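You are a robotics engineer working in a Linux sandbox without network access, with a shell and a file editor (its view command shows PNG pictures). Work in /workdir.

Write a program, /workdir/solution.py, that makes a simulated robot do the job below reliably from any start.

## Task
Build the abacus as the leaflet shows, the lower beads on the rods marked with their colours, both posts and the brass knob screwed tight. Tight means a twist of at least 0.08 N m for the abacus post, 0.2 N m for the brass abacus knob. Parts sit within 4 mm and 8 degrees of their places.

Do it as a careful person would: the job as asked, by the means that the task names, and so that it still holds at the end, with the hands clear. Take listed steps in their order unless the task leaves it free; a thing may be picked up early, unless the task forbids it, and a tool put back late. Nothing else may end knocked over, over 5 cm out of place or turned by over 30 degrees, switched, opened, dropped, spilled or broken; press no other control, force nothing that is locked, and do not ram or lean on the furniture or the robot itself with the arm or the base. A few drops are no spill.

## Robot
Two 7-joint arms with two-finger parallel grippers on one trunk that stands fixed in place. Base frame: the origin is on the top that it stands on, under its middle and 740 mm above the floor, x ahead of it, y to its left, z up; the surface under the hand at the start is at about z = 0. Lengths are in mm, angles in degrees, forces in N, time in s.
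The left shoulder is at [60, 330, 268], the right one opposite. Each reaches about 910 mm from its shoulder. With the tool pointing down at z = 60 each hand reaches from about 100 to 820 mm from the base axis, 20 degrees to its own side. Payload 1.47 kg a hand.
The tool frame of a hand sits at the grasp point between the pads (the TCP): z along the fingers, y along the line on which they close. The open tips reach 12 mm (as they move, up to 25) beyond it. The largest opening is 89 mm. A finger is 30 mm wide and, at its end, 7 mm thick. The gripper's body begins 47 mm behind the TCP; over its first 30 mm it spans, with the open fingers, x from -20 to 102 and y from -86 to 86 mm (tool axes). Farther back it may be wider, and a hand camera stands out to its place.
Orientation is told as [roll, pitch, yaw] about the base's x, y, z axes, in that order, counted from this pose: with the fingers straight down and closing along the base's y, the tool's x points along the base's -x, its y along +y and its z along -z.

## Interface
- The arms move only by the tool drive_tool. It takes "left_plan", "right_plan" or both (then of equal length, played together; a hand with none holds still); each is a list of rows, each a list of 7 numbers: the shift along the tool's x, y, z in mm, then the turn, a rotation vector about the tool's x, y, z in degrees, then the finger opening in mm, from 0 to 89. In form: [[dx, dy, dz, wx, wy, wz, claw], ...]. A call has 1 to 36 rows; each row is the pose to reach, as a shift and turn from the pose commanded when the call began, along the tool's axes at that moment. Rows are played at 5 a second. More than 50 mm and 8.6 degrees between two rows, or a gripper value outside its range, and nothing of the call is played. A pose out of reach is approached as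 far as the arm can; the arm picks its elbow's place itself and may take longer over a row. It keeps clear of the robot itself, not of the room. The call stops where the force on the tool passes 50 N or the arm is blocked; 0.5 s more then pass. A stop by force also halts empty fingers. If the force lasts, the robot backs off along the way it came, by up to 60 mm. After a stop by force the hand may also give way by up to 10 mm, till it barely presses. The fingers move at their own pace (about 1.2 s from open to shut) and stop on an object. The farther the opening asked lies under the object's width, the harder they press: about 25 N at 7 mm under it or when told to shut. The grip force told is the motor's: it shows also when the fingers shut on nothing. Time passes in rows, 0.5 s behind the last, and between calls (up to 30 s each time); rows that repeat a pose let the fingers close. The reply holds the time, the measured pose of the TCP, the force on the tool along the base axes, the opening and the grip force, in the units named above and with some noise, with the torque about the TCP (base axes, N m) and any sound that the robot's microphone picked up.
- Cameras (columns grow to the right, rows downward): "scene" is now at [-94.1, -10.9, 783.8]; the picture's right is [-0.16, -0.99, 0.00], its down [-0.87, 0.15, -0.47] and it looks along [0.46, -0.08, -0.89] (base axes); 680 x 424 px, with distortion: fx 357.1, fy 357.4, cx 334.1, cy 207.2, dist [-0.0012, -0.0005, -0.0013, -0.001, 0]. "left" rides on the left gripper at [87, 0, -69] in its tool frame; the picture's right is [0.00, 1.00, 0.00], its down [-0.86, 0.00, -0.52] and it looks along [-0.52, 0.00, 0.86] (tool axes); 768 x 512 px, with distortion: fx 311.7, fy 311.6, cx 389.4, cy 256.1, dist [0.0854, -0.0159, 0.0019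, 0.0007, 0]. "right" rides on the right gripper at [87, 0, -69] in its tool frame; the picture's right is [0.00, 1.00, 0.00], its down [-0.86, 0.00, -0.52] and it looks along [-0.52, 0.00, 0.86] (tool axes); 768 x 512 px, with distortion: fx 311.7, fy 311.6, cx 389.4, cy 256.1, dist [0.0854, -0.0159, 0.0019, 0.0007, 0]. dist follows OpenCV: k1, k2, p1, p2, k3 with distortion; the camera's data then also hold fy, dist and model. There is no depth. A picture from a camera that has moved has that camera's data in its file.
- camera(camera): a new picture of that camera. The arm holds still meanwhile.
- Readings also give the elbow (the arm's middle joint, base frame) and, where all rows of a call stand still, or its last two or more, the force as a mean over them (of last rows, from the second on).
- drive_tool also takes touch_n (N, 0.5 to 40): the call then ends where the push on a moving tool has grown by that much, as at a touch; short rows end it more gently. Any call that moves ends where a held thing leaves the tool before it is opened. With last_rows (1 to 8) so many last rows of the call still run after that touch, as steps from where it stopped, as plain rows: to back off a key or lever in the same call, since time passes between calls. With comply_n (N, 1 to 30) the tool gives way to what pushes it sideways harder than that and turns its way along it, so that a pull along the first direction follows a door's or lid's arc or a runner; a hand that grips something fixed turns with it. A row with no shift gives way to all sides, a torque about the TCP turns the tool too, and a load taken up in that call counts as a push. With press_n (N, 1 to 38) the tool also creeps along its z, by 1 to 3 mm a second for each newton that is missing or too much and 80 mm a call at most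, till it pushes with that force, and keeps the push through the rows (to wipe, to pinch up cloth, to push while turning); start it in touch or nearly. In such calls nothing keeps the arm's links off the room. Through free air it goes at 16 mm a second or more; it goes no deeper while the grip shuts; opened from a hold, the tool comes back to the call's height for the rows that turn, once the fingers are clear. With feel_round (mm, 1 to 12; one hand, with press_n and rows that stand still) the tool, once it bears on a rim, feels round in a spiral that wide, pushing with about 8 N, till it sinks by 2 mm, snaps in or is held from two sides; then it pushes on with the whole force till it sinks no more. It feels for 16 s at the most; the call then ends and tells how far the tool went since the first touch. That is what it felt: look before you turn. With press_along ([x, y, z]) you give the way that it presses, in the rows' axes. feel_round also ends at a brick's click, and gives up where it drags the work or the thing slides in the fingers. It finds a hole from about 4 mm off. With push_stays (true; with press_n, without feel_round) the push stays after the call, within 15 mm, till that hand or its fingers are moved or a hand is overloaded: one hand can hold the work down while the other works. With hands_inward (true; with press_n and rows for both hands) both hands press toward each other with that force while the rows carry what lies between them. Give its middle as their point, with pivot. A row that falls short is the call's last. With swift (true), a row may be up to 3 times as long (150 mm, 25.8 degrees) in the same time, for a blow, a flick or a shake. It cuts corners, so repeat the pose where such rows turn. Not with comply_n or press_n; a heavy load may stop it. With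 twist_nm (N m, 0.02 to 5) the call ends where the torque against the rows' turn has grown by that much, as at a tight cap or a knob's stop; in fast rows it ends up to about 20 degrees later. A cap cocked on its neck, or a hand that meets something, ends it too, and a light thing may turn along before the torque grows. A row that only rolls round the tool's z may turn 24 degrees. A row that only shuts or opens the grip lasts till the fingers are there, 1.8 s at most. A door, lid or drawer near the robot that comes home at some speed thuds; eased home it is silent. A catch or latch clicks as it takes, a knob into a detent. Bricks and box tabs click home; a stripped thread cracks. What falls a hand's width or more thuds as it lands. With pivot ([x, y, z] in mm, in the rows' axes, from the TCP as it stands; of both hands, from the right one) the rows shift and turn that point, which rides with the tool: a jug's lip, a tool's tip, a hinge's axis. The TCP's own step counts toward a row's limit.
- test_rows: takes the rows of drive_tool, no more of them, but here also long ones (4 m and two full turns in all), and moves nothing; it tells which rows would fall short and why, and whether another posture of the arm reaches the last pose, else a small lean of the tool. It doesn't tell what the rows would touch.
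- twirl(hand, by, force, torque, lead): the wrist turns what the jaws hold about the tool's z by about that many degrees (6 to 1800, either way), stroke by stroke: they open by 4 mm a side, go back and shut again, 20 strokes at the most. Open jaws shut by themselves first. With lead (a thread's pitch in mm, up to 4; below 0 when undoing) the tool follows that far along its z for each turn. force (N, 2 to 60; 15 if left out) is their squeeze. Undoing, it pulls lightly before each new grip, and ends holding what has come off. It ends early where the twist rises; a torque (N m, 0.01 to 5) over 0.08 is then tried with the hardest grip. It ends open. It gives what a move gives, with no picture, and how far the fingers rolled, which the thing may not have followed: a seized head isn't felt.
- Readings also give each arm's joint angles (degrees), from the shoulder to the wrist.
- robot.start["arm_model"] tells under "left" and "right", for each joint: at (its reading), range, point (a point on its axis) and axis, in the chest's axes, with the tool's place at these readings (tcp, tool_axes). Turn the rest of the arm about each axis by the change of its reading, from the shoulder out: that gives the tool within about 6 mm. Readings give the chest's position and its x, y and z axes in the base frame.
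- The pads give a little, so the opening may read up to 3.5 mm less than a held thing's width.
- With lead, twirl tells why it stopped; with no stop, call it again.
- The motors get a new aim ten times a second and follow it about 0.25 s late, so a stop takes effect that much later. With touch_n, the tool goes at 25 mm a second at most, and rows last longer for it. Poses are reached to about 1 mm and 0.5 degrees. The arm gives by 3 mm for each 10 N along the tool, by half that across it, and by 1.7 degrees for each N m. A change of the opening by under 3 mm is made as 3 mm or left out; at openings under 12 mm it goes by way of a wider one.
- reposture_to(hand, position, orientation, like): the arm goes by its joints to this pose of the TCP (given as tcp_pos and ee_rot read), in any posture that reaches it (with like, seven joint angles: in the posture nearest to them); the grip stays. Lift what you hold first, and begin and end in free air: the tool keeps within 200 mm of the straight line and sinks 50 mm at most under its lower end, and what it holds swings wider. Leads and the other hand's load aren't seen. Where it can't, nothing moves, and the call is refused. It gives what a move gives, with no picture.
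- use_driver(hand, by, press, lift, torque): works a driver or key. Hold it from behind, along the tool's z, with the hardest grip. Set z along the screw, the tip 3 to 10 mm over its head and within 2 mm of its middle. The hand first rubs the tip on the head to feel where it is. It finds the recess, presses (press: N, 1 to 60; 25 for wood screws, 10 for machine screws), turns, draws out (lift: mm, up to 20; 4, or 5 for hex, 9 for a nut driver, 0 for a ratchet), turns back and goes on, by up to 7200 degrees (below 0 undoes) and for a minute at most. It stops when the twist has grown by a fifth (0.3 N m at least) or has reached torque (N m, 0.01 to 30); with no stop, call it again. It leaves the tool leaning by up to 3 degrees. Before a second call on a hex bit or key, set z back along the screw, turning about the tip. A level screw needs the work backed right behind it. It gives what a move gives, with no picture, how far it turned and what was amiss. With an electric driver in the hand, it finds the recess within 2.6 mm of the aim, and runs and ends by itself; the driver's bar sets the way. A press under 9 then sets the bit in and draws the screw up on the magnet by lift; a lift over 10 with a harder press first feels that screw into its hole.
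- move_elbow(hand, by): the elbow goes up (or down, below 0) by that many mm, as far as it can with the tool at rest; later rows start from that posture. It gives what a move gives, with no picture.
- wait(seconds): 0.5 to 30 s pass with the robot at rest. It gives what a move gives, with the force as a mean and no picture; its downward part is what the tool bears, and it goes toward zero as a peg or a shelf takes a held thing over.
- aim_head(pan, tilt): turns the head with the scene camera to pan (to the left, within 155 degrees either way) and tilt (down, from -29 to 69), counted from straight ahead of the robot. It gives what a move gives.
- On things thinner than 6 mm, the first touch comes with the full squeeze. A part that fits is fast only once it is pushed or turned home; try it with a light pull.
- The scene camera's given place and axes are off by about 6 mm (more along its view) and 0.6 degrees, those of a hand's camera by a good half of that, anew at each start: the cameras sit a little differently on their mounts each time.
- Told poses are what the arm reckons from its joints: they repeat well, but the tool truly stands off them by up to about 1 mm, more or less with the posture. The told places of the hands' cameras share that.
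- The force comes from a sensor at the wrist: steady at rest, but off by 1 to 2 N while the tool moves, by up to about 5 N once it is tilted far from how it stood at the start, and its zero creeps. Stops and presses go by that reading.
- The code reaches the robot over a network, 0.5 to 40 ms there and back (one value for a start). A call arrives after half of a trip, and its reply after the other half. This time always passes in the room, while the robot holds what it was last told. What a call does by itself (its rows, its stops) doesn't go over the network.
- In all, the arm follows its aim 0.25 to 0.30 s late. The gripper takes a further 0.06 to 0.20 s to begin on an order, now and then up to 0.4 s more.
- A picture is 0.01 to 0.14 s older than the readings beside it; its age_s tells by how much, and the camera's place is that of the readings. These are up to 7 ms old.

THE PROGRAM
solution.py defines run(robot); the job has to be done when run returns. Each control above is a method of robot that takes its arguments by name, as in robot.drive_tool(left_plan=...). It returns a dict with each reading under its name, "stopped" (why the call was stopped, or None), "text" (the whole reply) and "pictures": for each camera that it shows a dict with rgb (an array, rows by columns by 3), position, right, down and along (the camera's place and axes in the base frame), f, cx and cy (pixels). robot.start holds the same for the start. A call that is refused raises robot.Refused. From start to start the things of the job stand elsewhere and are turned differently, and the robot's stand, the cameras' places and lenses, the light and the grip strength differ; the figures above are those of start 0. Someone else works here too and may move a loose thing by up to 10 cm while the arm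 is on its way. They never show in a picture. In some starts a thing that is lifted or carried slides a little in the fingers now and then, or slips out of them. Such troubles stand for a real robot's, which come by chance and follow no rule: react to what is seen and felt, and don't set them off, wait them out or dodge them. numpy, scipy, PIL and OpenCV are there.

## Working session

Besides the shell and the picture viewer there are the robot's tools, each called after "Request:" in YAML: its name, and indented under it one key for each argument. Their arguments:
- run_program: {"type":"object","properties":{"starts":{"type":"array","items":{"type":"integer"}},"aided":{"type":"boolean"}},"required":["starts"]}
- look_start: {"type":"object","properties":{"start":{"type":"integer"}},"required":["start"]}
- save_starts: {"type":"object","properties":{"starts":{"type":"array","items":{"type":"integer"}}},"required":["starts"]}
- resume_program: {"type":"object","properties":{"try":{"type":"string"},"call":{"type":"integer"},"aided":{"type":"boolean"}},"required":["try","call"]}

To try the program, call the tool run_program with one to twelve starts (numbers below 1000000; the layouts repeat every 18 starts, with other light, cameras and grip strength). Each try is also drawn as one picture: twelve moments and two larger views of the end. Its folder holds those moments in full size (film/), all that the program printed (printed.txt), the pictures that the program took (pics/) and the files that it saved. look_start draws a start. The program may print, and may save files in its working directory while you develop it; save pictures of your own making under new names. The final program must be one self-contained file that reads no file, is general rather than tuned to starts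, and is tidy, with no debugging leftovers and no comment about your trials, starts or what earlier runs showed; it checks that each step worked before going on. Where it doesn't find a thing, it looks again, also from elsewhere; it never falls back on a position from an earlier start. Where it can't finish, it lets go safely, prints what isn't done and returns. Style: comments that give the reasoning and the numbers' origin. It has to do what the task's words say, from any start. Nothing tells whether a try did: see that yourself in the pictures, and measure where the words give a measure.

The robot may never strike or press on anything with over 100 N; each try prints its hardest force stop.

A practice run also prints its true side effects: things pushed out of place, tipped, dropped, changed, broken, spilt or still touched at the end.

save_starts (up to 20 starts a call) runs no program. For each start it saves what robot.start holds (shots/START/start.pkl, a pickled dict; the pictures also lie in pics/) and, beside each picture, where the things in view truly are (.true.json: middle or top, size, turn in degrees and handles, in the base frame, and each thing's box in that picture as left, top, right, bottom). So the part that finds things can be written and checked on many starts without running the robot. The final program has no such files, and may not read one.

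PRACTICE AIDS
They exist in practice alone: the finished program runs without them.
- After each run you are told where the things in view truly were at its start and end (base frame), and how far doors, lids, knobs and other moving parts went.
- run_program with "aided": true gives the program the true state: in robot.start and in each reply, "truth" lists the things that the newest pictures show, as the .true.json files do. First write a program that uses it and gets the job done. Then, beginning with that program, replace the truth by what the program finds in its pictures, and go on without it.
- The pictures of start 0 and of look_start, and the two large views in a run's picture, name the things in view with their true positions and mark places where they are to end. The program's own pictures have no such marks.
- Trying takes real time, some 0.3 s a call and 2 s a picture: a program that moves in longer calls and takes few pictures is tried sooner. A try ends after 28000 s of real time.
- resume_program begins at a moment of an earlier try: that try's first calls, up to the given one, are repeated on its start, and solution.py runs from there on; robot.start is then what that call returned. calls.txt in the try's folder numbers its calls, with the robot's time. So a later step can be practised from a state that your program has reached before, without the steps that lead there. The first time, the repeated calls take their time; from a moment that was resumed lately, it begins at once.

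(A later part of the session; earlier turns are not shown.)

View /workdir/tmp/o.png

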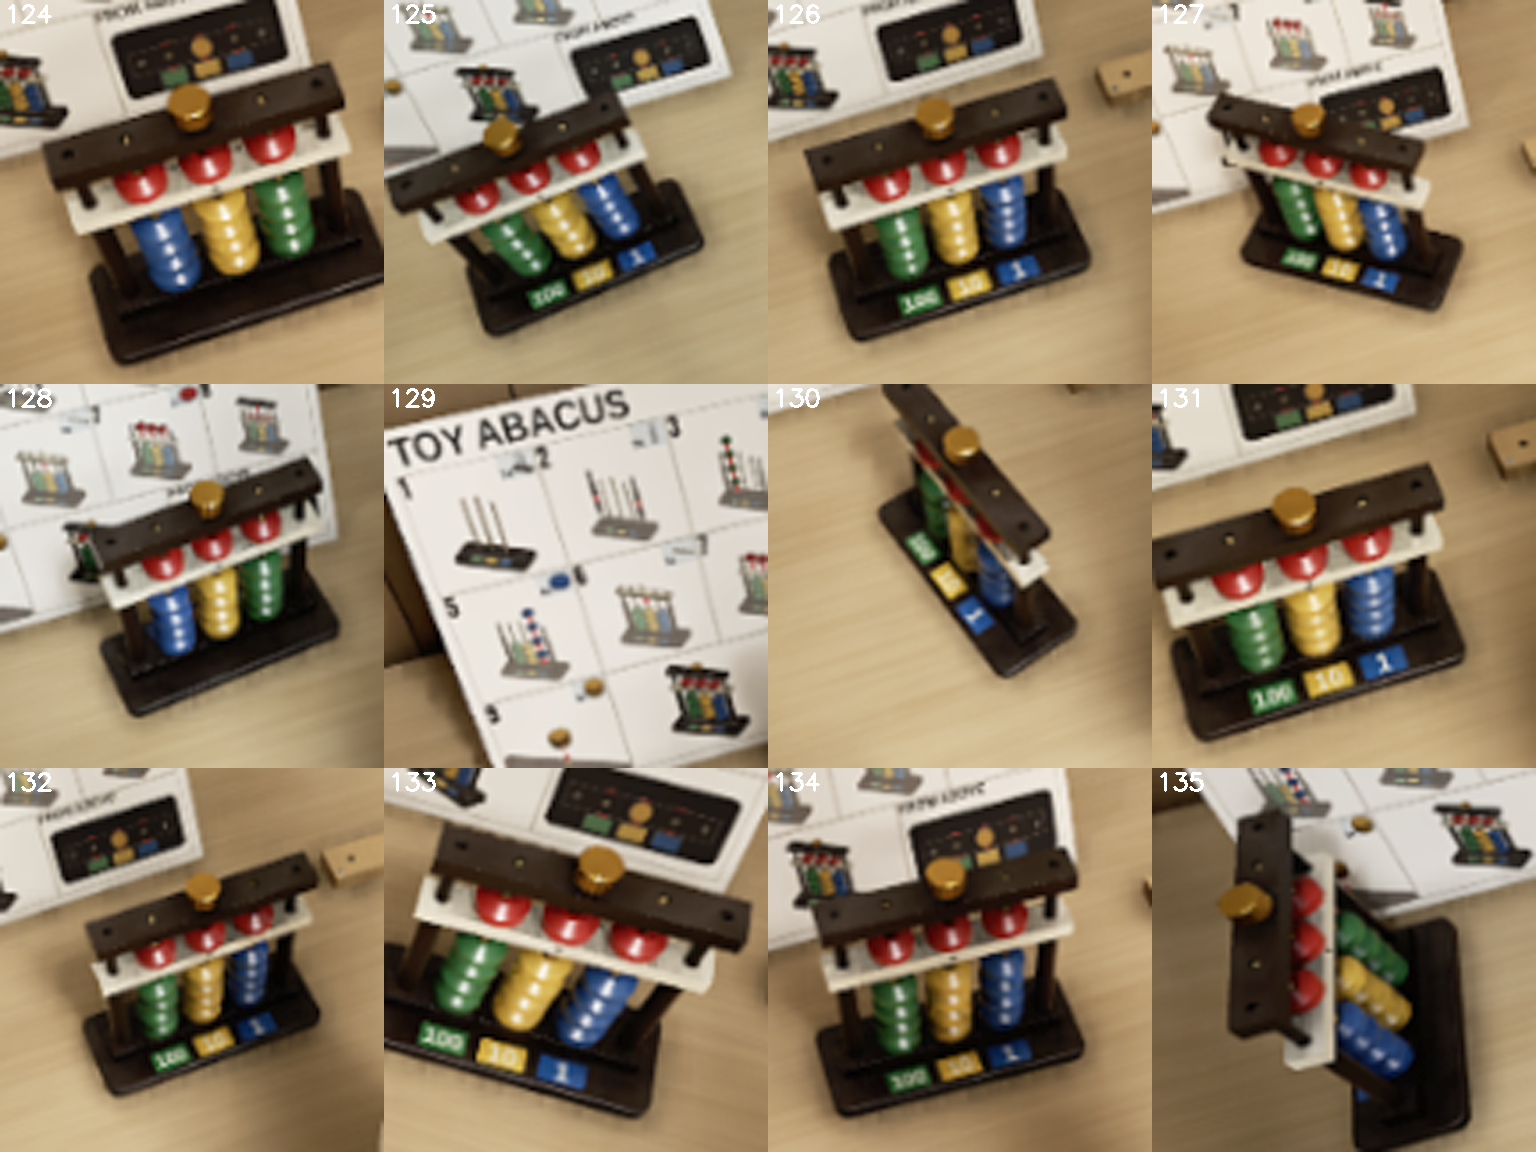

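View /workdir/runs/039_start129/film.png

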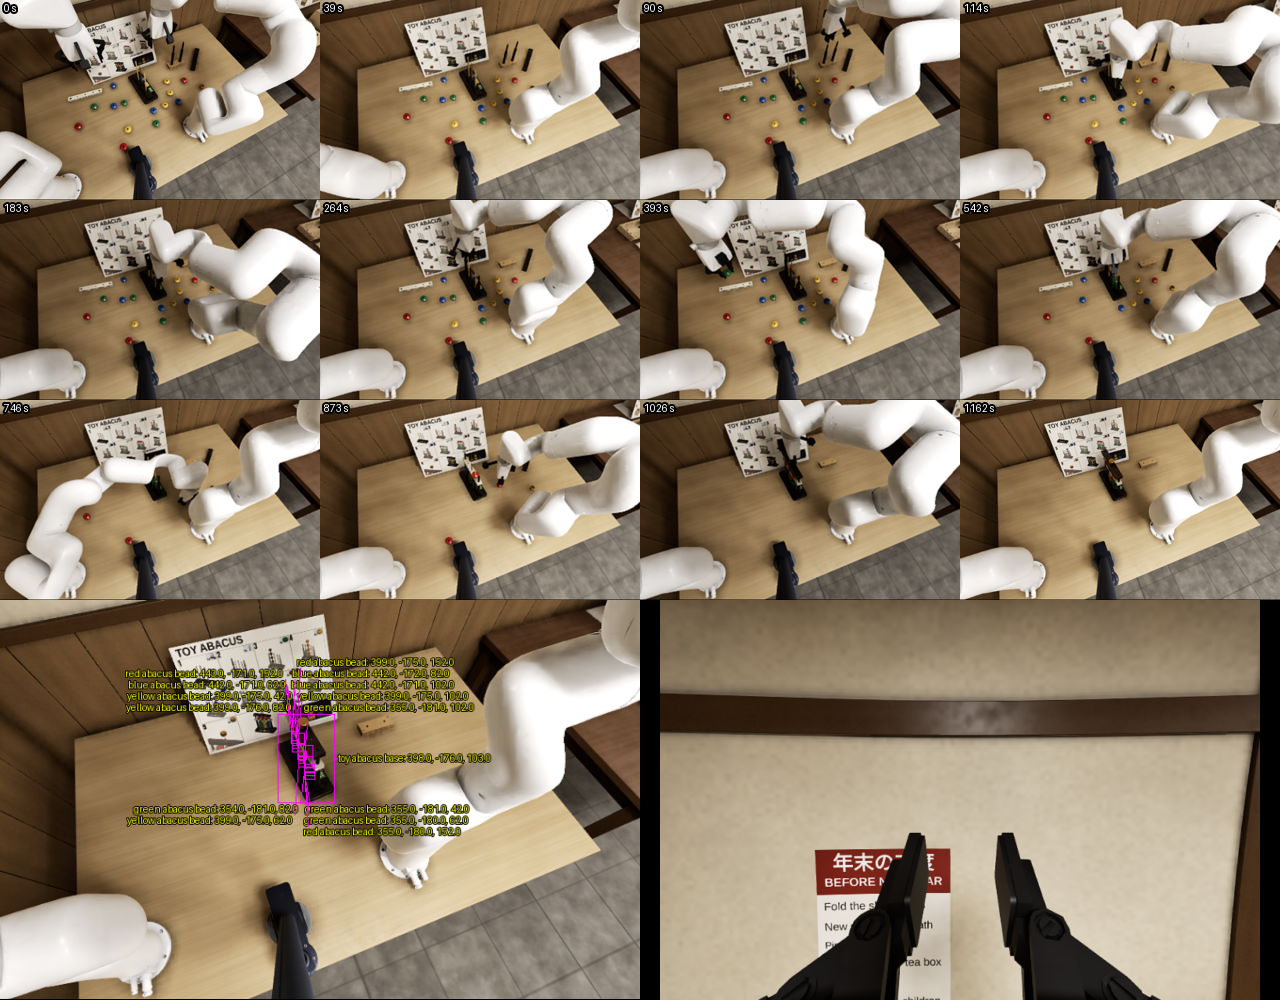

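```bash
cd /workdir; cmp solution.py runs/039_start124/solution.py && echo same; sed -n 1370,1905p solution.py
```

```text
same
                    with contextlib.suppress(Setback):
                        hand.travel(np.r_[inward * posture[0], posture[1:6], roll])
                        yield self.rig.picture(hand)

    def search(self, found):
        """Looks from ever more places until a view satisfies found; returns whether one did."""
        return any(map(found, itertools.chain(self.head_views(), self.hand_views())))

    def look_for_base(self):
        if not self.search(self.bench.find_base):
            raise Unfinished('the base is not to be found')

    def look_for_part(self, kind, builders):
        """Grips that were given up on get another chance; so do parts, where no other is found."""
        self.refused = self.refused[-2:]
        for part in self.bench.loose:
            part.votes.clear()
        for _ in range(2):
            if self.search(lambda view: self.observe(view) and self.best_grip(builders)[0]):
                return
            self.bench.mirages = []
            self.bench.lost.add(kind)
        raise Unfinished(f'no {kind} part is to be found within reach')

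    def calibrate(self, hand):
        """Finds the camera's true place on the tool; returns the views.

        While the hand points at the base and rolls, the mount's error turns with it and the base
        does not.  A hand that does not reach over the base leans towards it.
        """
        way = self.bench.base.p - hand.chain.shoulder
        facing = rot(z=np.degrees(np.arctan2(way[1], way[0])))
        q, reached = hand.chain.solve([backed(Pose(self.bench.base.p, facing @ rot(y=-lean) @ rot(x=180)), distance)
                                       for lean, distance in ((0, 290), (15, 290), (30, 300), (45, 340), (50, 450))])
        if not reached.any():
            return []
        hand.other.travel(PARK)
        views = []
        for roll in (-135, -45, 45, 135):
            hand.travel(np.r_[q[reached][0, :6], roll])
            views.append(self.rig.picture(hand))
        step = self.bench.reconcile(views)
        if step is None:
            raise Setback('the views of the base disagree')
        hand.mount, hand.error = hand.mount.nudged(step), .5
        return views

    def survey(self):
        """Finds the room, the base and the parts, and lists the leaflet's steps."""
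        views = list(self.head_views())
        if not self.bench.find_room(views):
            self.bench.find_room(list(self.head_views((40, 0, -40))))
        close = []
        for hand in self.hands:
            for attempt in range(3):
                if attempt:
                    views = list(self.head_views())
                if (attempt or not close) and not any(map(self.bench.find_base, views)):
                    self.look_for_base()
                with contextlib.suppress(Setback):
                    close += self.calibrate(hand)
                    break
        if not close:
            raise Unfinished('no hand gets a good look at the base')
        self.bench.refine_leaflet(close)
        self.todo = [('post', flat(x, 0, z=POST_SEAT)) for x in POST_HOLES]
        for colour, x in zip(self.bench.colours, RODS):
            self.todo += [(colour, flat(x, 0, z=STRIP_TOP + k * BEAD_HEIGHT)) for k in range(4)]
        self.todo += [('beam', flat(0, 0, z=BEAM_SEAT))] + [('red', flat(x, 0, z=BEAM_SEAT + 12)) for x in RODS]
        self.todo += [('rail', flat(0, 0, z=RAIL_SEAT)), ('knob', flat(0, 0, z=KNOB_SEAT))]
        for view in views + close:
            self.observe(view)

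    # ---- fetching

    def grips(self, hand, part, choices, swivels):
        """The ways to grip a part.  Its sight from the camera must be free for the last look."""
        goals, costs = [], []
        for yaw, tilt, shift, *sink in choices[part.attitude]:
            goal = part.level @ grip_pose(part.kind, yaw, tilt, shift, *sink)
            if not any(goal.near(x, 4, 5) for x in self.refused):
                goals.append(goal)
                costs.append(abs(tilt) / 2 + abs(shift) * 36 / part.shape.stencil[0] + 8 * sum(sink)
                             + 30 * sum(goal.near(x, 30, 25) for x in self.refused)
                             + 90 * abs(goal.R[:, 1] @ part.pose.R[:, 2])       # closing would twist it
                             + (tipping(part, goal)[0] if part.attitude != part.kind else 0))
        if not goals:
            return []
        room = self.bench.obstacles(but=part)
        ways = hand.approaches(goals, costs, hand_balls(part.shape.width + 2 * FINGER_ROOM), room, swivels=swivels)
        screens = Solids(self.bench.trunk(8).items + self.bench.abacus(8).items + self.bench.furniture(0).items)
        seen = part.level((part.shape.hold - 12) * UP)
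        return [way._replace(cost=way.cost + 25 * sum(screens.hide(backed(way.goal, back)(MOUNT.p), seen)
                                                      for back in (CLOSE_LOOK, way.length)))
                for way in sorted(ways, key=lambda way: way.cost)[:16]]

    def best_grip(self, builders):
        """The part and the way to grip it: ready in a hand that can mount it, else anyhow.

        builders: for each kind of part that would do, the hands that can mount it.
        """
        for choices, swivels in ((READY, [0]), (READY, SWIVELS), (AWKWARD, SWIVELS)):
            found = [(way.cost + 12 / (.3 + part.evidence), part, way)
                     for part in self.bench.loose if part.kind in builders
                     for hand in (builders[part.kind] if choices is READY else self.hands)
                     for way in self.grips(hand, part, choices, swivels)]
            if found:
                return min(found, key=lambda x: x[0])[1:]
        return None, None

    def pick(self, kind, builders):
        """Goes to a part, looks from high and from close by, grips and lifts it; returns the hand."""
        shown = []
        for _ in range(14):
            part, way = self.best_grip(builders)
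            if part is None:
                self.look_for_part(kind, builders)
                shown = []
                continue
            hand, high, low = way.hand, backed(way.goal, way.length), backed(way.goal, CLOSE_LOOK)
            if part in shown and hand.pose.near(low, 20, 20):
                if self.grasp(part, way):
                    return hand
                continue
            hand.other.travel(PARK)
            hand.set_claw(part.shape.width + 2 * FINGER_ROOM)
            on_its_way = part in shown and any(hand.pose.near(x, 70, 50) for x in (high, low))
            try:    # from high up a post shows only its end
                hand.go(low if on_its_way or part.kind == 'post' else high, way.q, part)
            except Setback as setback:
                print('Trying another grip:', setback)
                self.refused.append(way.goal)
                continue
            hand.exit = high
            shown = self.observe(self.rig.picture(hand), part.level.p, part)
            if part not in shown:
                self.refused.append(way.goal)
                self.bench.mirages.append(part)
                self.bench.loose = [x for x in self.bench.loose if x is not part]
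        raise Setback(f'no grip on a {kind} part')

    def sight(self, part, way):
        """Seen end-on, a post is placed well only across the line of sight: looks from two sides."""
        hand, low = way.hand, backed(way.goal, CLOSE_LOOK)
        views = [self.rig.picture(hand)]
        aside = hand.first_clear([low @ flat(0, 0, roll) for roll in (90, -90, 60, -60, 30, -30)], hand.q, part)
        if aside is not None:
            hand.line(aside)
            views.append(self.rig.picture(hand))
            hand.line(low)
        before, part.pose = part.pose, part.shape.fit(part.pose, views, [3, 3, 0, 0, 0, 0], 8)[0]
        return way._replace(goal=way.goal.moved(part.pose.p - before.p))

    def grasp(self, part, way):
        if part.kind == 'post':
            way = self.sight(part, way)
        hand = way.hand
        path = backed(way.goal, 45), way.goal
        self.refused.append(way.goal)       # should this fail, another grip is to be tried
        if 'fall short: row' in self.rig.robot.test_rows(**hand.plan(hand.rows(path, 45)))['text']:
            return False
        hand.feel(*path, step=5)
        if not hand.pose.near(way.goal, 3, 3):
            raise Setback('the fingers met something on their way down')
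        miss = hand.pose.inv()(way.goal.p) * [1, 0, 1]      # closing centres the part along y
        held = way.goal.inv() @ part.level
        if part.attitude != part.kind:
            held = tipping(part, way.goal)[1]
        elif part.kind != 'fallen':     # but for this one, a part's y may be taken to lie on the closing line
            held = held @ flat(0, 0, (held.inv() @ flat(0, 0, 90)).yaw - 90)
        hand.set_claw(0)
        hand.held = Part(part.kind, Pose(miss) @ held)
        hand.origin = part.pose
        self.bench.loose.remove(part)
        if not hand.holds():
            raise Setback(f'the fingers missed the {part.kind} part')
        self.refused.pop()
        hand.leave()
        return True

    def free_spots(self, hand, builders):
        """Near and roomy places on the table, in easy reach (310 to 570) of this hand and of a building one."""
        spots = np.stack(np.meshgrid(np.arange(100, 700, 40.), np.arange(-600, 600, 40.), [0.]), -1).reshape(-1, 3)
        spare = np.minimum(self.bench.obstacles().distance(spots + 10 * UP), self.bench.trunk(110).distance(spots))
        reach = np.array([np.abs(norm((spots - x.chain.shoulder)[:, :2]) - 440) for x in (hand, *builders)])
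        strain = np.maximum(np.maximum(reach[0], reach[1:].min(0)) - 130, 0) + np.maximum(75 - spare, 0)
        costs = norm(spots - hand.pose.p) / 4 + 3 * strain + 1e4 * ~self.bench.on_table(spots, 110)
        return spots[np.argsort(costs)[np.r_[:8, 8:72:4]]]      # a leaning tool may need one further off

    def put_down(self, hand, builders):
        """Sets the held part where a building hand has a ready grip on it; a post goes back into the stand."""
        part, opened = hand.held, hand_balls(hand.held.shape.width + 10)
        bulk = np.vstack([opened, hand.load()[:0 if part.kind == 'post' else None]])
        # Where the fingers reach below the part, it has to drop by that much.
        drop = .5 - min((part.pose.inv().carry(opened) @ [0, 0, 1, -1.2]).min(), 0)
        for _ in range(4):
            room = self.bench.obstacles()
            spots = [hand.origin.p] if part.kind == 'post' else self.free_spots(hand, builders)
            rests = [Pose(spot + drop * UP, rot(z=yaw)) for spot in spots for yaw in range(0, 360, 30)]
            regrips = [rest @ ready_held(part.kind).pose.inv() for rest in rests]
            fingers = hand_balls(part.shape.width + 2 * FINGER_ROOM)
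            ranks = np.arange(len(rests)) // 12
            ready = [way.goal for x in builders for way in x.approaches(regrips, ranks, fingers, room)]
            costs = ranks + [40 * (regrip not in ready) for regrip in regrips]
            goals = [rest @ part.pose.inv() for rest in rests]
            way = cheapest(hand.approaches(goals, costs, bulk, room, 120, swivels=SWIVELS))
            if way is None:
                break
            high = backed(way.goal, way.length)
            hand.go(high, way.q)
            hand.exit = high
            self.observe(hand.past_load(self.rig.picture(hand), 10), way.goal.p)
            if hand.clearance(way.q, bulk, self.bench.obstacles())[0] > 0:
                hand.line(backed(way.goal, 30))
                hand.feel(way.goal, step=3)
                rest = hand.pose @ part.pose
                if rest.p[2] > spots[0][2] + drop + 8:
                    raise Setback(f'the {part.kind} part meets something where it is to be put down')
                self.bench.loose.append(Part(part.kind, flat(*rest.p[:2], rest.yaw, spots[0][2]), 3, 2))
                return self.let_go(hand)
        raise Setback(f'no room to put the {part.kind} part down')

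    @staticmethod
    def let_go(hand):
        hand.set_claw(hand.held.shape.width + 9)
        hand.held = None
        hand.leave()

    # ---- mounting

    def placing(self, hand, kind, seat, held):
        """The best way down to a seat, for a part that has this pose in the tool's axes."""
        # Fingers close across the row, clear of the neighbours.  Screwed parts stand higher, and
        # are seen best from before the row.  The camera should be on the side of the labels.
        bottom, screwed = FITTINGS[kind].bottom + 6, kind in THREADS
        yaws = np.add.outer([0, 180], [0] if kind in BARS else [-34, -17, 0, 17, 34]).ravel() + 90 * screwed
        goals = [self.bench.base @ flat(seat.p[0], 0, yaw, bottom) @ held.inv() for yaw in yaws]
        length = max(30 * int(np.ceil((ABOVE_RODS - bottom) / 30)), 30)
        ways = hand.approaches(goals, -6 * np.sin(np.radians(yaws)), hand_balls(SHAPES[kind].width + 9),
                               self.bench.obstacles(), min(length, 120), length)
        return cheapest(way for way in ways if not screwed or hand.roll(way.q) < 30)    # room for the first turn

    @staticmethod
    def find_in_hand(hand, view):
        """Sees how the part sits in the fingers.  Where the view is poor, the grip stands as it was planned."""
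        part = hand.held
        post = part.kind == 'post'      # the fingers hide most of it
        lines, free = POST_LINES if post else part.shape.lines, [3, .3 if post else 1, 3, 0, 1, 0]
        # Along the line of sight a post's outline tells less than the grip does.
        planned = {'post': [.4, .3, .7, 0, .05, 0], 'fallen': [3, .3, .1, 0, .05, 0]}.get(part.kind, free)
        pose, support = part.shape.fit(hand.pose @ part.pose, [view], planned, 14)
        if support < .4:
            pose = hand.pose @ part.pose
        # Between flat pads it can only have slid along them or swung about the closing line.
        slips = [Pose([x, 0, z]) for x, z in itertools.product(np.linspace(-7.5, 7.5, 7), repeat=2)]
        slips += [Pose(R=rot(y=angle)) for angle in (-8, -4, 4, 8)]

        # That moves it up or down in the picture, so the edges that run across count most.
        def rating(pose):
            return (fit(lines, pose, [view], np.zeros(6), 2)[1] + view.level_support(lines, pose)) / 2
        slipped = max((fit(lines, hand.pose @ slip @ part.pose, [view], free, 5)[0] for slip in slips), key=rating)
        if not slipped.near(pose, 1.5, 1.5) and rating(slipped) > max(.35, rating(pose) + .13):
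            pose = slipped
        part.pose = hand.pose.inv() @ pose

    def measure(self, hand, confirmed):
        """Looks at the held part and at the base; returns whether the base kept its place.

        confirmed: other views have just found the base, so this one need not.
        """
        view, before = self.rig.picture(hand), self.bench.base
        if not hand.holds():
            raise Setback(f'the {hand.held.kind} part has left the fingers')
        self.find_in_hand(hand, view)
        if not (self.bench.find_base(hand.past_load(view)) or confirmed):
            self.look_for_base()
            return False
        return before.near(self.bench.base, 10, 8)

    def aim(self, hand, kind, seat):
        """Brings the held part over its seat and measures; returns its yaw in the base's axes."""
        for attempt in range(4):
            way = self.placing(hand, kind, seat, hand.held.upright)
            if way is None:
                raise Setback(f'no way down to the seat of the {kind} part')
            yaw = (self.bench.base.inv() @ way.goal @ hand.held.upright).yaw
            stations = [backed(way.goal, way.length)]
            if kind == 'post':          # once more from lower down, where it still shows against the table
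                stations.append(backed(way.goal, 105))
            elif kind in BARS:          # it hides the base from the camera unless held aside
                across = self.bench.base.R[:, 1] * (-1) ** attempt
                aside = [stations[0].moved(across * y) for y in (-130, 130, -100, 100, -70, 70)]
                stations = [hand.first_clear(aside, way.q) or stations[0]]
            for station in stations:
                hand.go(station, way.q)
                hand.exit = stations[0]
                if not self.measure(hand, confirmed=attempt > 1):
                    break
            else:
                return yaw
        raise Setback('the base keeps moving')

    @staticmethod
    def ease_down(hand, unloaded):
        """Frees a bar that has caught on a shoulder of a rod or a post; returns whether it is on.

        It has 1 of play above the shoulder and .5 below.  It steps the way that it is pushed, or else feels round.
        """
        fitting = FITTINGS[hand.held.kind]
        for angle in range(0, 1400, 140):
            push = (hand.reading('force') - unloaded) * [1, 1, 0]
            hand.line(hand.order.moved(2.5 * UP))
            hand.line(hand.order.moved(.8 * (push / norm(push) if norm(push) > .3 else rot(z=angle)[0])))
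            hand.feel(hand.order.moved((fitting.bottom - hand.underside()) * UP), step=2.5)
            if hand.underside() < fitting.home:
                return True
        return False

    def feel_height(self, hand, seat, yaw):
        """Pictures tell a post's height in the fingers only to 3 mm, so it is felt, on the strip beside the hole."""
        hand.line(self.bench.base @ flat(1.1 * seat.p[0], 0, yaw, STRIP_TOP + 12) @ hand.held.upright.inv())
        if not (hand.feel(hand.order.moved(-22 * UP), step=2.5) and hand.holds()):
            raise Setback('the post does not meet the base')
        # Where the camera has seen the stud, that lies on the line of sight.
        way = hand.held.upright.p - hand.mount.p if hand.held.kind == 'fallen' else UP
        hand.held.pose = hand.held.pose.moved((STRIP_TOP - hand.underside()) * way / (hand.pose.R @ way)[2])
        hand.line(hand.order.moved(10 * UP))

    def insert(self, hand, kind, seat, yaw):
        """Lowers the part until it is on.  What meets a rim is tried a little aside."""
        meet, home, bottom, play = FITTINGS[kind]
        if kind == 'post':
            self.feel_height(hand, seat, yaw)
        held = hand.held.upright
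        if kind in BARS:        # it comes from aside, level over the rods
            hand.line(self.bench.base @ flat(seat.p[0], 0, yaw, ABOVE_RODS + 4) @ held.inv())
        for shift in play * SEARCH[:5 if kind in COLOURS else None]:
            aim = self.bench.base @ flat(seat.p[0], 0, yaw) @ flat(*shift)
            hand.line(aim.moved((meet + 10) * UP) @ held.inv())
            unloaded = hand.reading('force')
            for height in (meet + 4, bottom):       # the wrist's slight tilt, as measured, is made up for
                met = hand.feel(Pose(aim(height * UP) - hand.pose.R @ held.p, hand.order.R),
                                step=4 if kind in COLOURS + ('beam',) else 2.5, touch=10 if kind in COLOURS else 5)
                if met:
                    break
            if not hand.holds():
                raise Setback(f'the {kind} part has left the fingers')
            astray = kind in THREADS and not met        # its thread would have stopped it
            if hand.underside() < home and not astray:
                return
            if kind in BARS and hand.underside() < meet - 6 and self.ease_down(hand, unloaded):
                return
            hand.line(hand.order.moved(2.5 * UP))
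            if kind in THREADS and hand.reading('force')[2] < unloaded[2] - 2:      # its thread has taken hold
                return hand.line(hand.order.moved(-2.5 * UP))
            hand.line(hand.order.moved((meet + 10 - hand.underside()) * UP))
            if astray:
                break
        raise Setback(f'the {kind} part does not go on')

    def straddle(self, hand, kind, seat, roll):
        """Rolls the open fingers round a started part and centres them on its axis."""
        hand.roll_to(roll)
        axis = flat(*self.bench.base(seat.p)[:2], hand.pose.yaw + 180, seat.p[2] + 2)
        hand.line(axis @ grip_pose(kind))

    def clinch(self, hand, kind, seat):
        """The last strokes; returns whether one of them met the full twist.

        The pads would slip on a post's neck, so the tips take its shaft: from across the row,
        with the camera turned away from the rods as far as the wrist allows.
        """
        depth, roll = 0, 0
        if kind == 'post':
            outward = self.bench.base.yaw + 180 * (seat.p[0] < 0)
            depth, roll = SHAFT_DEPTH, (hand.roll(hand.q) + hand.pose.yaw - outward + 180) % 360 - 180
            roll, hand.claw = np.clip(roll, -145, 145), 25
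        self.straddle(hand, kind, seat, roll)
        above, tight = hand.order, False
        if not (depth and hand.feel(backed(above, -depth), step=3)):
            for twist in THREADS[kind].twists:
                hand.roll_to(roll - 15)
                tight = hand.wrench(30, twist)
                if tight:
                    break
        hand.line(Pose(above.p, hand.order.R))
        return tight

    def tighten(self, hand, kind, seat):
        """Runs the thread (pitch 1) down with a light grip.  A stop that comes too early is not forced."""
        turned, turn = 120, THREADS[kind].turn
        for _ in range(turn // 220 + 6):
            self.straddle(hand, kind, seat, -110)       # nearer to the wrist's stops the elbow would swing aside
            stuck = hand.twirl(by=220, torque=.06, lead=1)
            if 'hold nothing' in stuck:
                break
            turned += self.rig.readings['fingers rolled']
            if turned > turn * (.7 if stuck else 1.15) and self.clinch(hand, kind, seat):
                return hand.leave()
        raise Setback(f'the {kind} does not get tight')

    def unscrew(self, hand, kind, seat):
        """Takes a started part off its seat again and holds it, unless it has fallen off."""
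        with contextlib.suppress(Setback):
            hand.line(backed(hand.pose, max(seat.p[2] + SHAPES[kind].hold - hand.pose.p[2], 0)))
            for _ in range(THREADS[kind].turn // 220 + 6):
                self.straddle(hand, kind, seat, 110)
                ending = hand.twirl(by=-220, force=60, lead=-1)
                if 'hold nothing' in ending:
                    return self.bench.lost.add(kind)
                if 'come off' in ending:
                    hand.claw, hand.held = 0, ready_held(kind)
                    return
        raise Unfinished(f'the {kind} neither gets tight nor comes off')

    def screw(self, hand, kind, seat):
        """Starts the thread about the part's own axis, as it sits in the fingers, and turns it tight."""
        sideways = hand.held.kind == 'fallen'       # the hand then has room for a short turn only
        axis = Pose(self.bench.base(seat.p))
        try:
            hand.line(*[axis @ flat(0, 0, -angle, -angle / 240) @ axis.inv() @ hand.order
                        for angle in range(15, 31 if sideways else 121, 15)])
        except Setback as setback:      # the strokes that follow show whether the thread has taken
            print('The first turn was cut short:', setback)
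        hand.set_claw(hand.held.shape.width + 8)
        hand.held = None
        if sideways:
            hand.leave()
            way = self.placing(hand, kind, seat, ready_held(kind).pose)
            hand.go(backed(way.goal, way.length), way.q)
            hand.exit = hand.order
            hand.line(backed(way.goal, 45))
            hand.feel(way.goal, step=5)
        try:
            self.tighten(hand, kind, seat)
        except Setback:
            self.unscrew(hand, kind, seat)
            raise

    def is_seated(self, hand, kind, seat):
        """Whether the part's outline is seen on its seat, better than a bead's height above or below."""
        before = self.bench.base
        for shift in ((0, 0, 0), (-40, 40, -30), (-40, -40, -30), (50, -50, 0)):
            station = hand.first_clear([hand.pose @ Pose(shift)], hand.q)
            if station:
                hand.go(station, hand.q)
            view = self.rig.picture(hand)
            self.bench.find_base(view.behind([(kind, before @ seat)]))
            # The base may have been nudged; or the part hides so much of it that it is misjudged.
            after, self.bench.base = self.bench.base, before
            for base in (before, after):
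                there, *beside = (fit(SHAPES[kind].lines, base @ seat.moved(rise * UP), [view],
                                      [.7, .7, 1, 0, 0, .3], 3)[1] for rise in (0, BEAD_HEIGHT, -BEAD_HEIGHT))
                if there > max(.45, max(beside) + .08):
                    self.bench.base = base
                    return True
        return False

    def fetch(self, kind, seat, afresh):
        """Gets a part ready into a hand that can mount it, if need be by way of the table."""
        able = [hand for hand in self.hands if hand.error < 1 and self.placing(hand, kind, seat, ready_held(kind).pose)]
        if not able:
            raise Unfinished(f'no hand reaches the seat of the {kind} part')
        builders = {kind: able}
        if kind == 'post':
            builders['fallen'] = [x for x in able if self.placing(x, kind, seat, ready_held('fallen').upright)] or able
        hand = next((hand for hand in self.hands if hand.held), None)
        if hand and afresh:
            self.put_down(hand, builders[hand.held.kind])
        for _ in range(3):
            if not (hand and hand.held):
                hand = self.pick(kind, builders)
            held = hand.held
            slid = 25 if kind == 'post' else 12     # so far off a ready grip it can still be mounted
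            if hand in builders[held.kind] and held.pose.near(ready_held(held.kind).pose, slid, 12):
                return hand
            self.put_down(hand, builders[held.kind])
        raise Setback(f'no ready grip on the {kind} part')

    def mount(self, kind, seat, afresh):
        hand = self.fetch(kind, seat, afresh)
        self.insert(hand, kind, seat, self.aim(hand, kind, seat))
        if kind in THREADS:
            return self.screw(hand, kind, seat)
        self.let_go(hand)
        if not self.is_seated(hand, kind, seat):
            raise Setback(f'the {kind} part is not on its seat')

    def recover(self):
        """After a setback: backs out, opens empty fingers and looks at what lies below."""
        for hand in self.hands:
            busy = hand.held or hand.exit
            if hand.held and not hand.holds():
                self.bench.lost.add(self.todo[0][0])
                hand.set_claw(hand.held.shape.width + 9)
                hand.held = None
            hand.leave()
            if busy and not hand.held:
                self.observe(self.rig.picture(hand))

    def build(self):
        self.survey()
        while self.todo:
            for attempt in range(9):
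                try:
                    self.recover()
                    self.mount(*self.todo[0], afresh=attempt % 3 == 2)
                    break
                except Setback as setback:
                    print('Trying again:', setback)
                    if attempt:
                        self.bench.lost.add(self.todo[0][0])
            else:
                raise Unfinished(f'the {self.todo[0][0]} part defies every attempt')
            self.bench.built.append(self.todo.pop(0))
            self.refused, self.bench.mirages = [], []

    def withdraw(self):
        with contextlib.suppress(Setback):
            for hand in self.hands:
                if hand.holds():
                    self.put_down(hand, [hand])
        for hand in self.hands:
            with contextlib.suppress(Setback):
                hand.travel(PARK)


def run(robot):
    job = Job(robot)
    try:
        job.build()
        print('The abacus is built.')
    except (Unfinished, Setback) as reason:
        left = 'everything' if job.todo is None else ', '.join(kind for kind, _ in job.todo)
        print(f'Stopped: {reason}. Not mounted: {left}.')
    job.withdraw()
```

```bash
cd /workdir; cp solution.py tmp/final_039.py; grep -n -B6 -A4 "^THREADS" solution.py; grep -n -A28 "def wrench" solution.py; echo ---; grep -n -i -E "open\(|pickle|truth|imwrite|imread|\btrial|debug|TODO:|earlier run|start [0-9]" solution.py; echo ---; sed -n 1,30p solution.py; echo ---; for d in runs/039_start*; do echo "$d: $(grep -c 'left the tool' $d/printed.txt) slips, $(grep -c 'missed' $d/printed.txt) misses, $(grep -c 'does not go on' $d/printed.txt) not on, $(tail -1 $d/printed.txt)"; done
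```

```text
1269-FITTINGS['post'] = Fitting(STRIP_TOP, STRIP_TOP - 3.3, POST_SEAT, 1.)       # a thread starts about 5.5 below the rim
1270-FITTINGS['knob'] = Fitting(206, 203.3, KNOB_SEAT, 1.)
1271-
1272-# turn: degrees from a thread's start to its seat.  twists: what the last strokes try for, in N m.
1273-# They lie above the task's figures by more than the sensor's noise of 0.02, and fall where the pads slip.
1274-Thread = namedtuple('Thread', 'turn twists')
1275:THREADS = {'post': Thread(1450, (.14, .14, .13, .12, .11)), 'knob': Thread(2150, (.29, .29, .27, .25, .23))}
1276-# So far below the grip on a post's neck, the tips reach 6 down its shaft and the palm clears the rods.
1277-SHAFT_DEPTH = 33.5
1278-
1279-# Shifts to try in a part's axes, in units of its play.  Its place is less certain along the pads (x).
1128:    def wrench(self, by, twist):
1129-        """Grips, rolls slowly and lets go; returns whether the twist was reached."""
1130-        claw = self.claw
1131-        self.set_claw(0)
1132-        stopped = self.drive(self.rolling(by, 2), twist_nm=twist)
1133-        self.set_claw(claw)
1134-        return 'torque grew' in (stopped or '')
1135-
1136-    def set_claw(self, claw):
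1137-        self.claw = claw
1138-        self.drive([np.zeros(6)])
1139-
1140-    def leave(self):
1141-        """Backs out along the tool's z, gently at first."""
1142-        if self.exit is not None:
1143-            length = -self.pose.inv()(self.exit.p)[2]
1144-            if length > 5:
1145-                self.line(*[backed(self.order, x) for x in (8, 26, length) if x <= length])
1146-            self.exit = None
1147-
1148-    def go(self, pose, seed, but=None):
1149-        """To a pose, in the posture like the seed: straight where that is short and clear."""
1150-        if self.pose.near(pose, 1.5, 1):
1151-            return
1152-        q = self.chain.solve([pose], seed)[0][0]
1153-        if np.abs(q - self.q).max() < 60:
1154-            start, step = self.pose, self.pose.step_to(pose)
1155-            path, reached = self.chain.solve([start.nudged(step * k) for k in np.linspace(0, 1, 13)[1:]], self.q)
1156-            if reached.all() and self.clearance(path, self.bulk(), self.rig.bench.obstacles(but)).min() > -2:
---
1872:        while self.todo:
---
"""Builds the toy abacus: two posts, twelve lower beads, the beam, three red beads, the rail, the knob.

Every part is found in a survey, measured from close by, gripped, measured again in the fingers
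against the base, lowered with a touch guard and looked at once it is in place.  Units: mm, degrees, N.
"""
import contextlib
import copy
import functools
import itertools
from collections import Counter, namedtuple

import cv2
import numpy as np
from scipy.spatial.transform import Rotation

# ---------------------------------------------------------------------------------- geometry

DOWN = np.diag([-1., 1., -1.])      # the tool's axes at orientation [0, 0, 0]
UP = np.array([0., 0., 1.])


def rot(x=0., y=0., z=0.):
    return Rotation.from_rotvec([x, y, z], degrees=True).as_matrix()


def orthonormal(m):
    u, _, v = np.linalg.svd(np.array(m, float))
    return u @ v


---
runs/039_start124: 0 slips, 0 misses, 0 not on, The abacus is built.
runs/039_start125: 1 slips, 1 misses, 0 not on, The abacus is built.
runs/039_start126: 0 slips, 0 misses, 0 not on, The abacus is built.
runs/039_start127: 0 slips, 1 misses, 0 not on, The abacus is built.
runs/039_start128: 0 slips, 0 misses, 0 not on, The abacus is built.
runs/039_start129: 0 slips, 0 misses, 0 not on, The abacus is built.
runs/039_start130: 0 slips, 0 misses, 0 not on, The abacus is built.
runs/039_start131: 1 slips, 0 misses, 0 not on, The abacus is built.
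runs/039_start132: 0 slips, 1 misses, 0 not on, The abacus is built.
runs/039_start133: 3 slips, 0 misses, 0 not on, The abacus is built.
runs/039_start134: 0 slips, 0 misses, 1 not on, The abacus is built.
runs/039_start135: 0 slips, 0 misses, 0 not on, The abacus is built.
```

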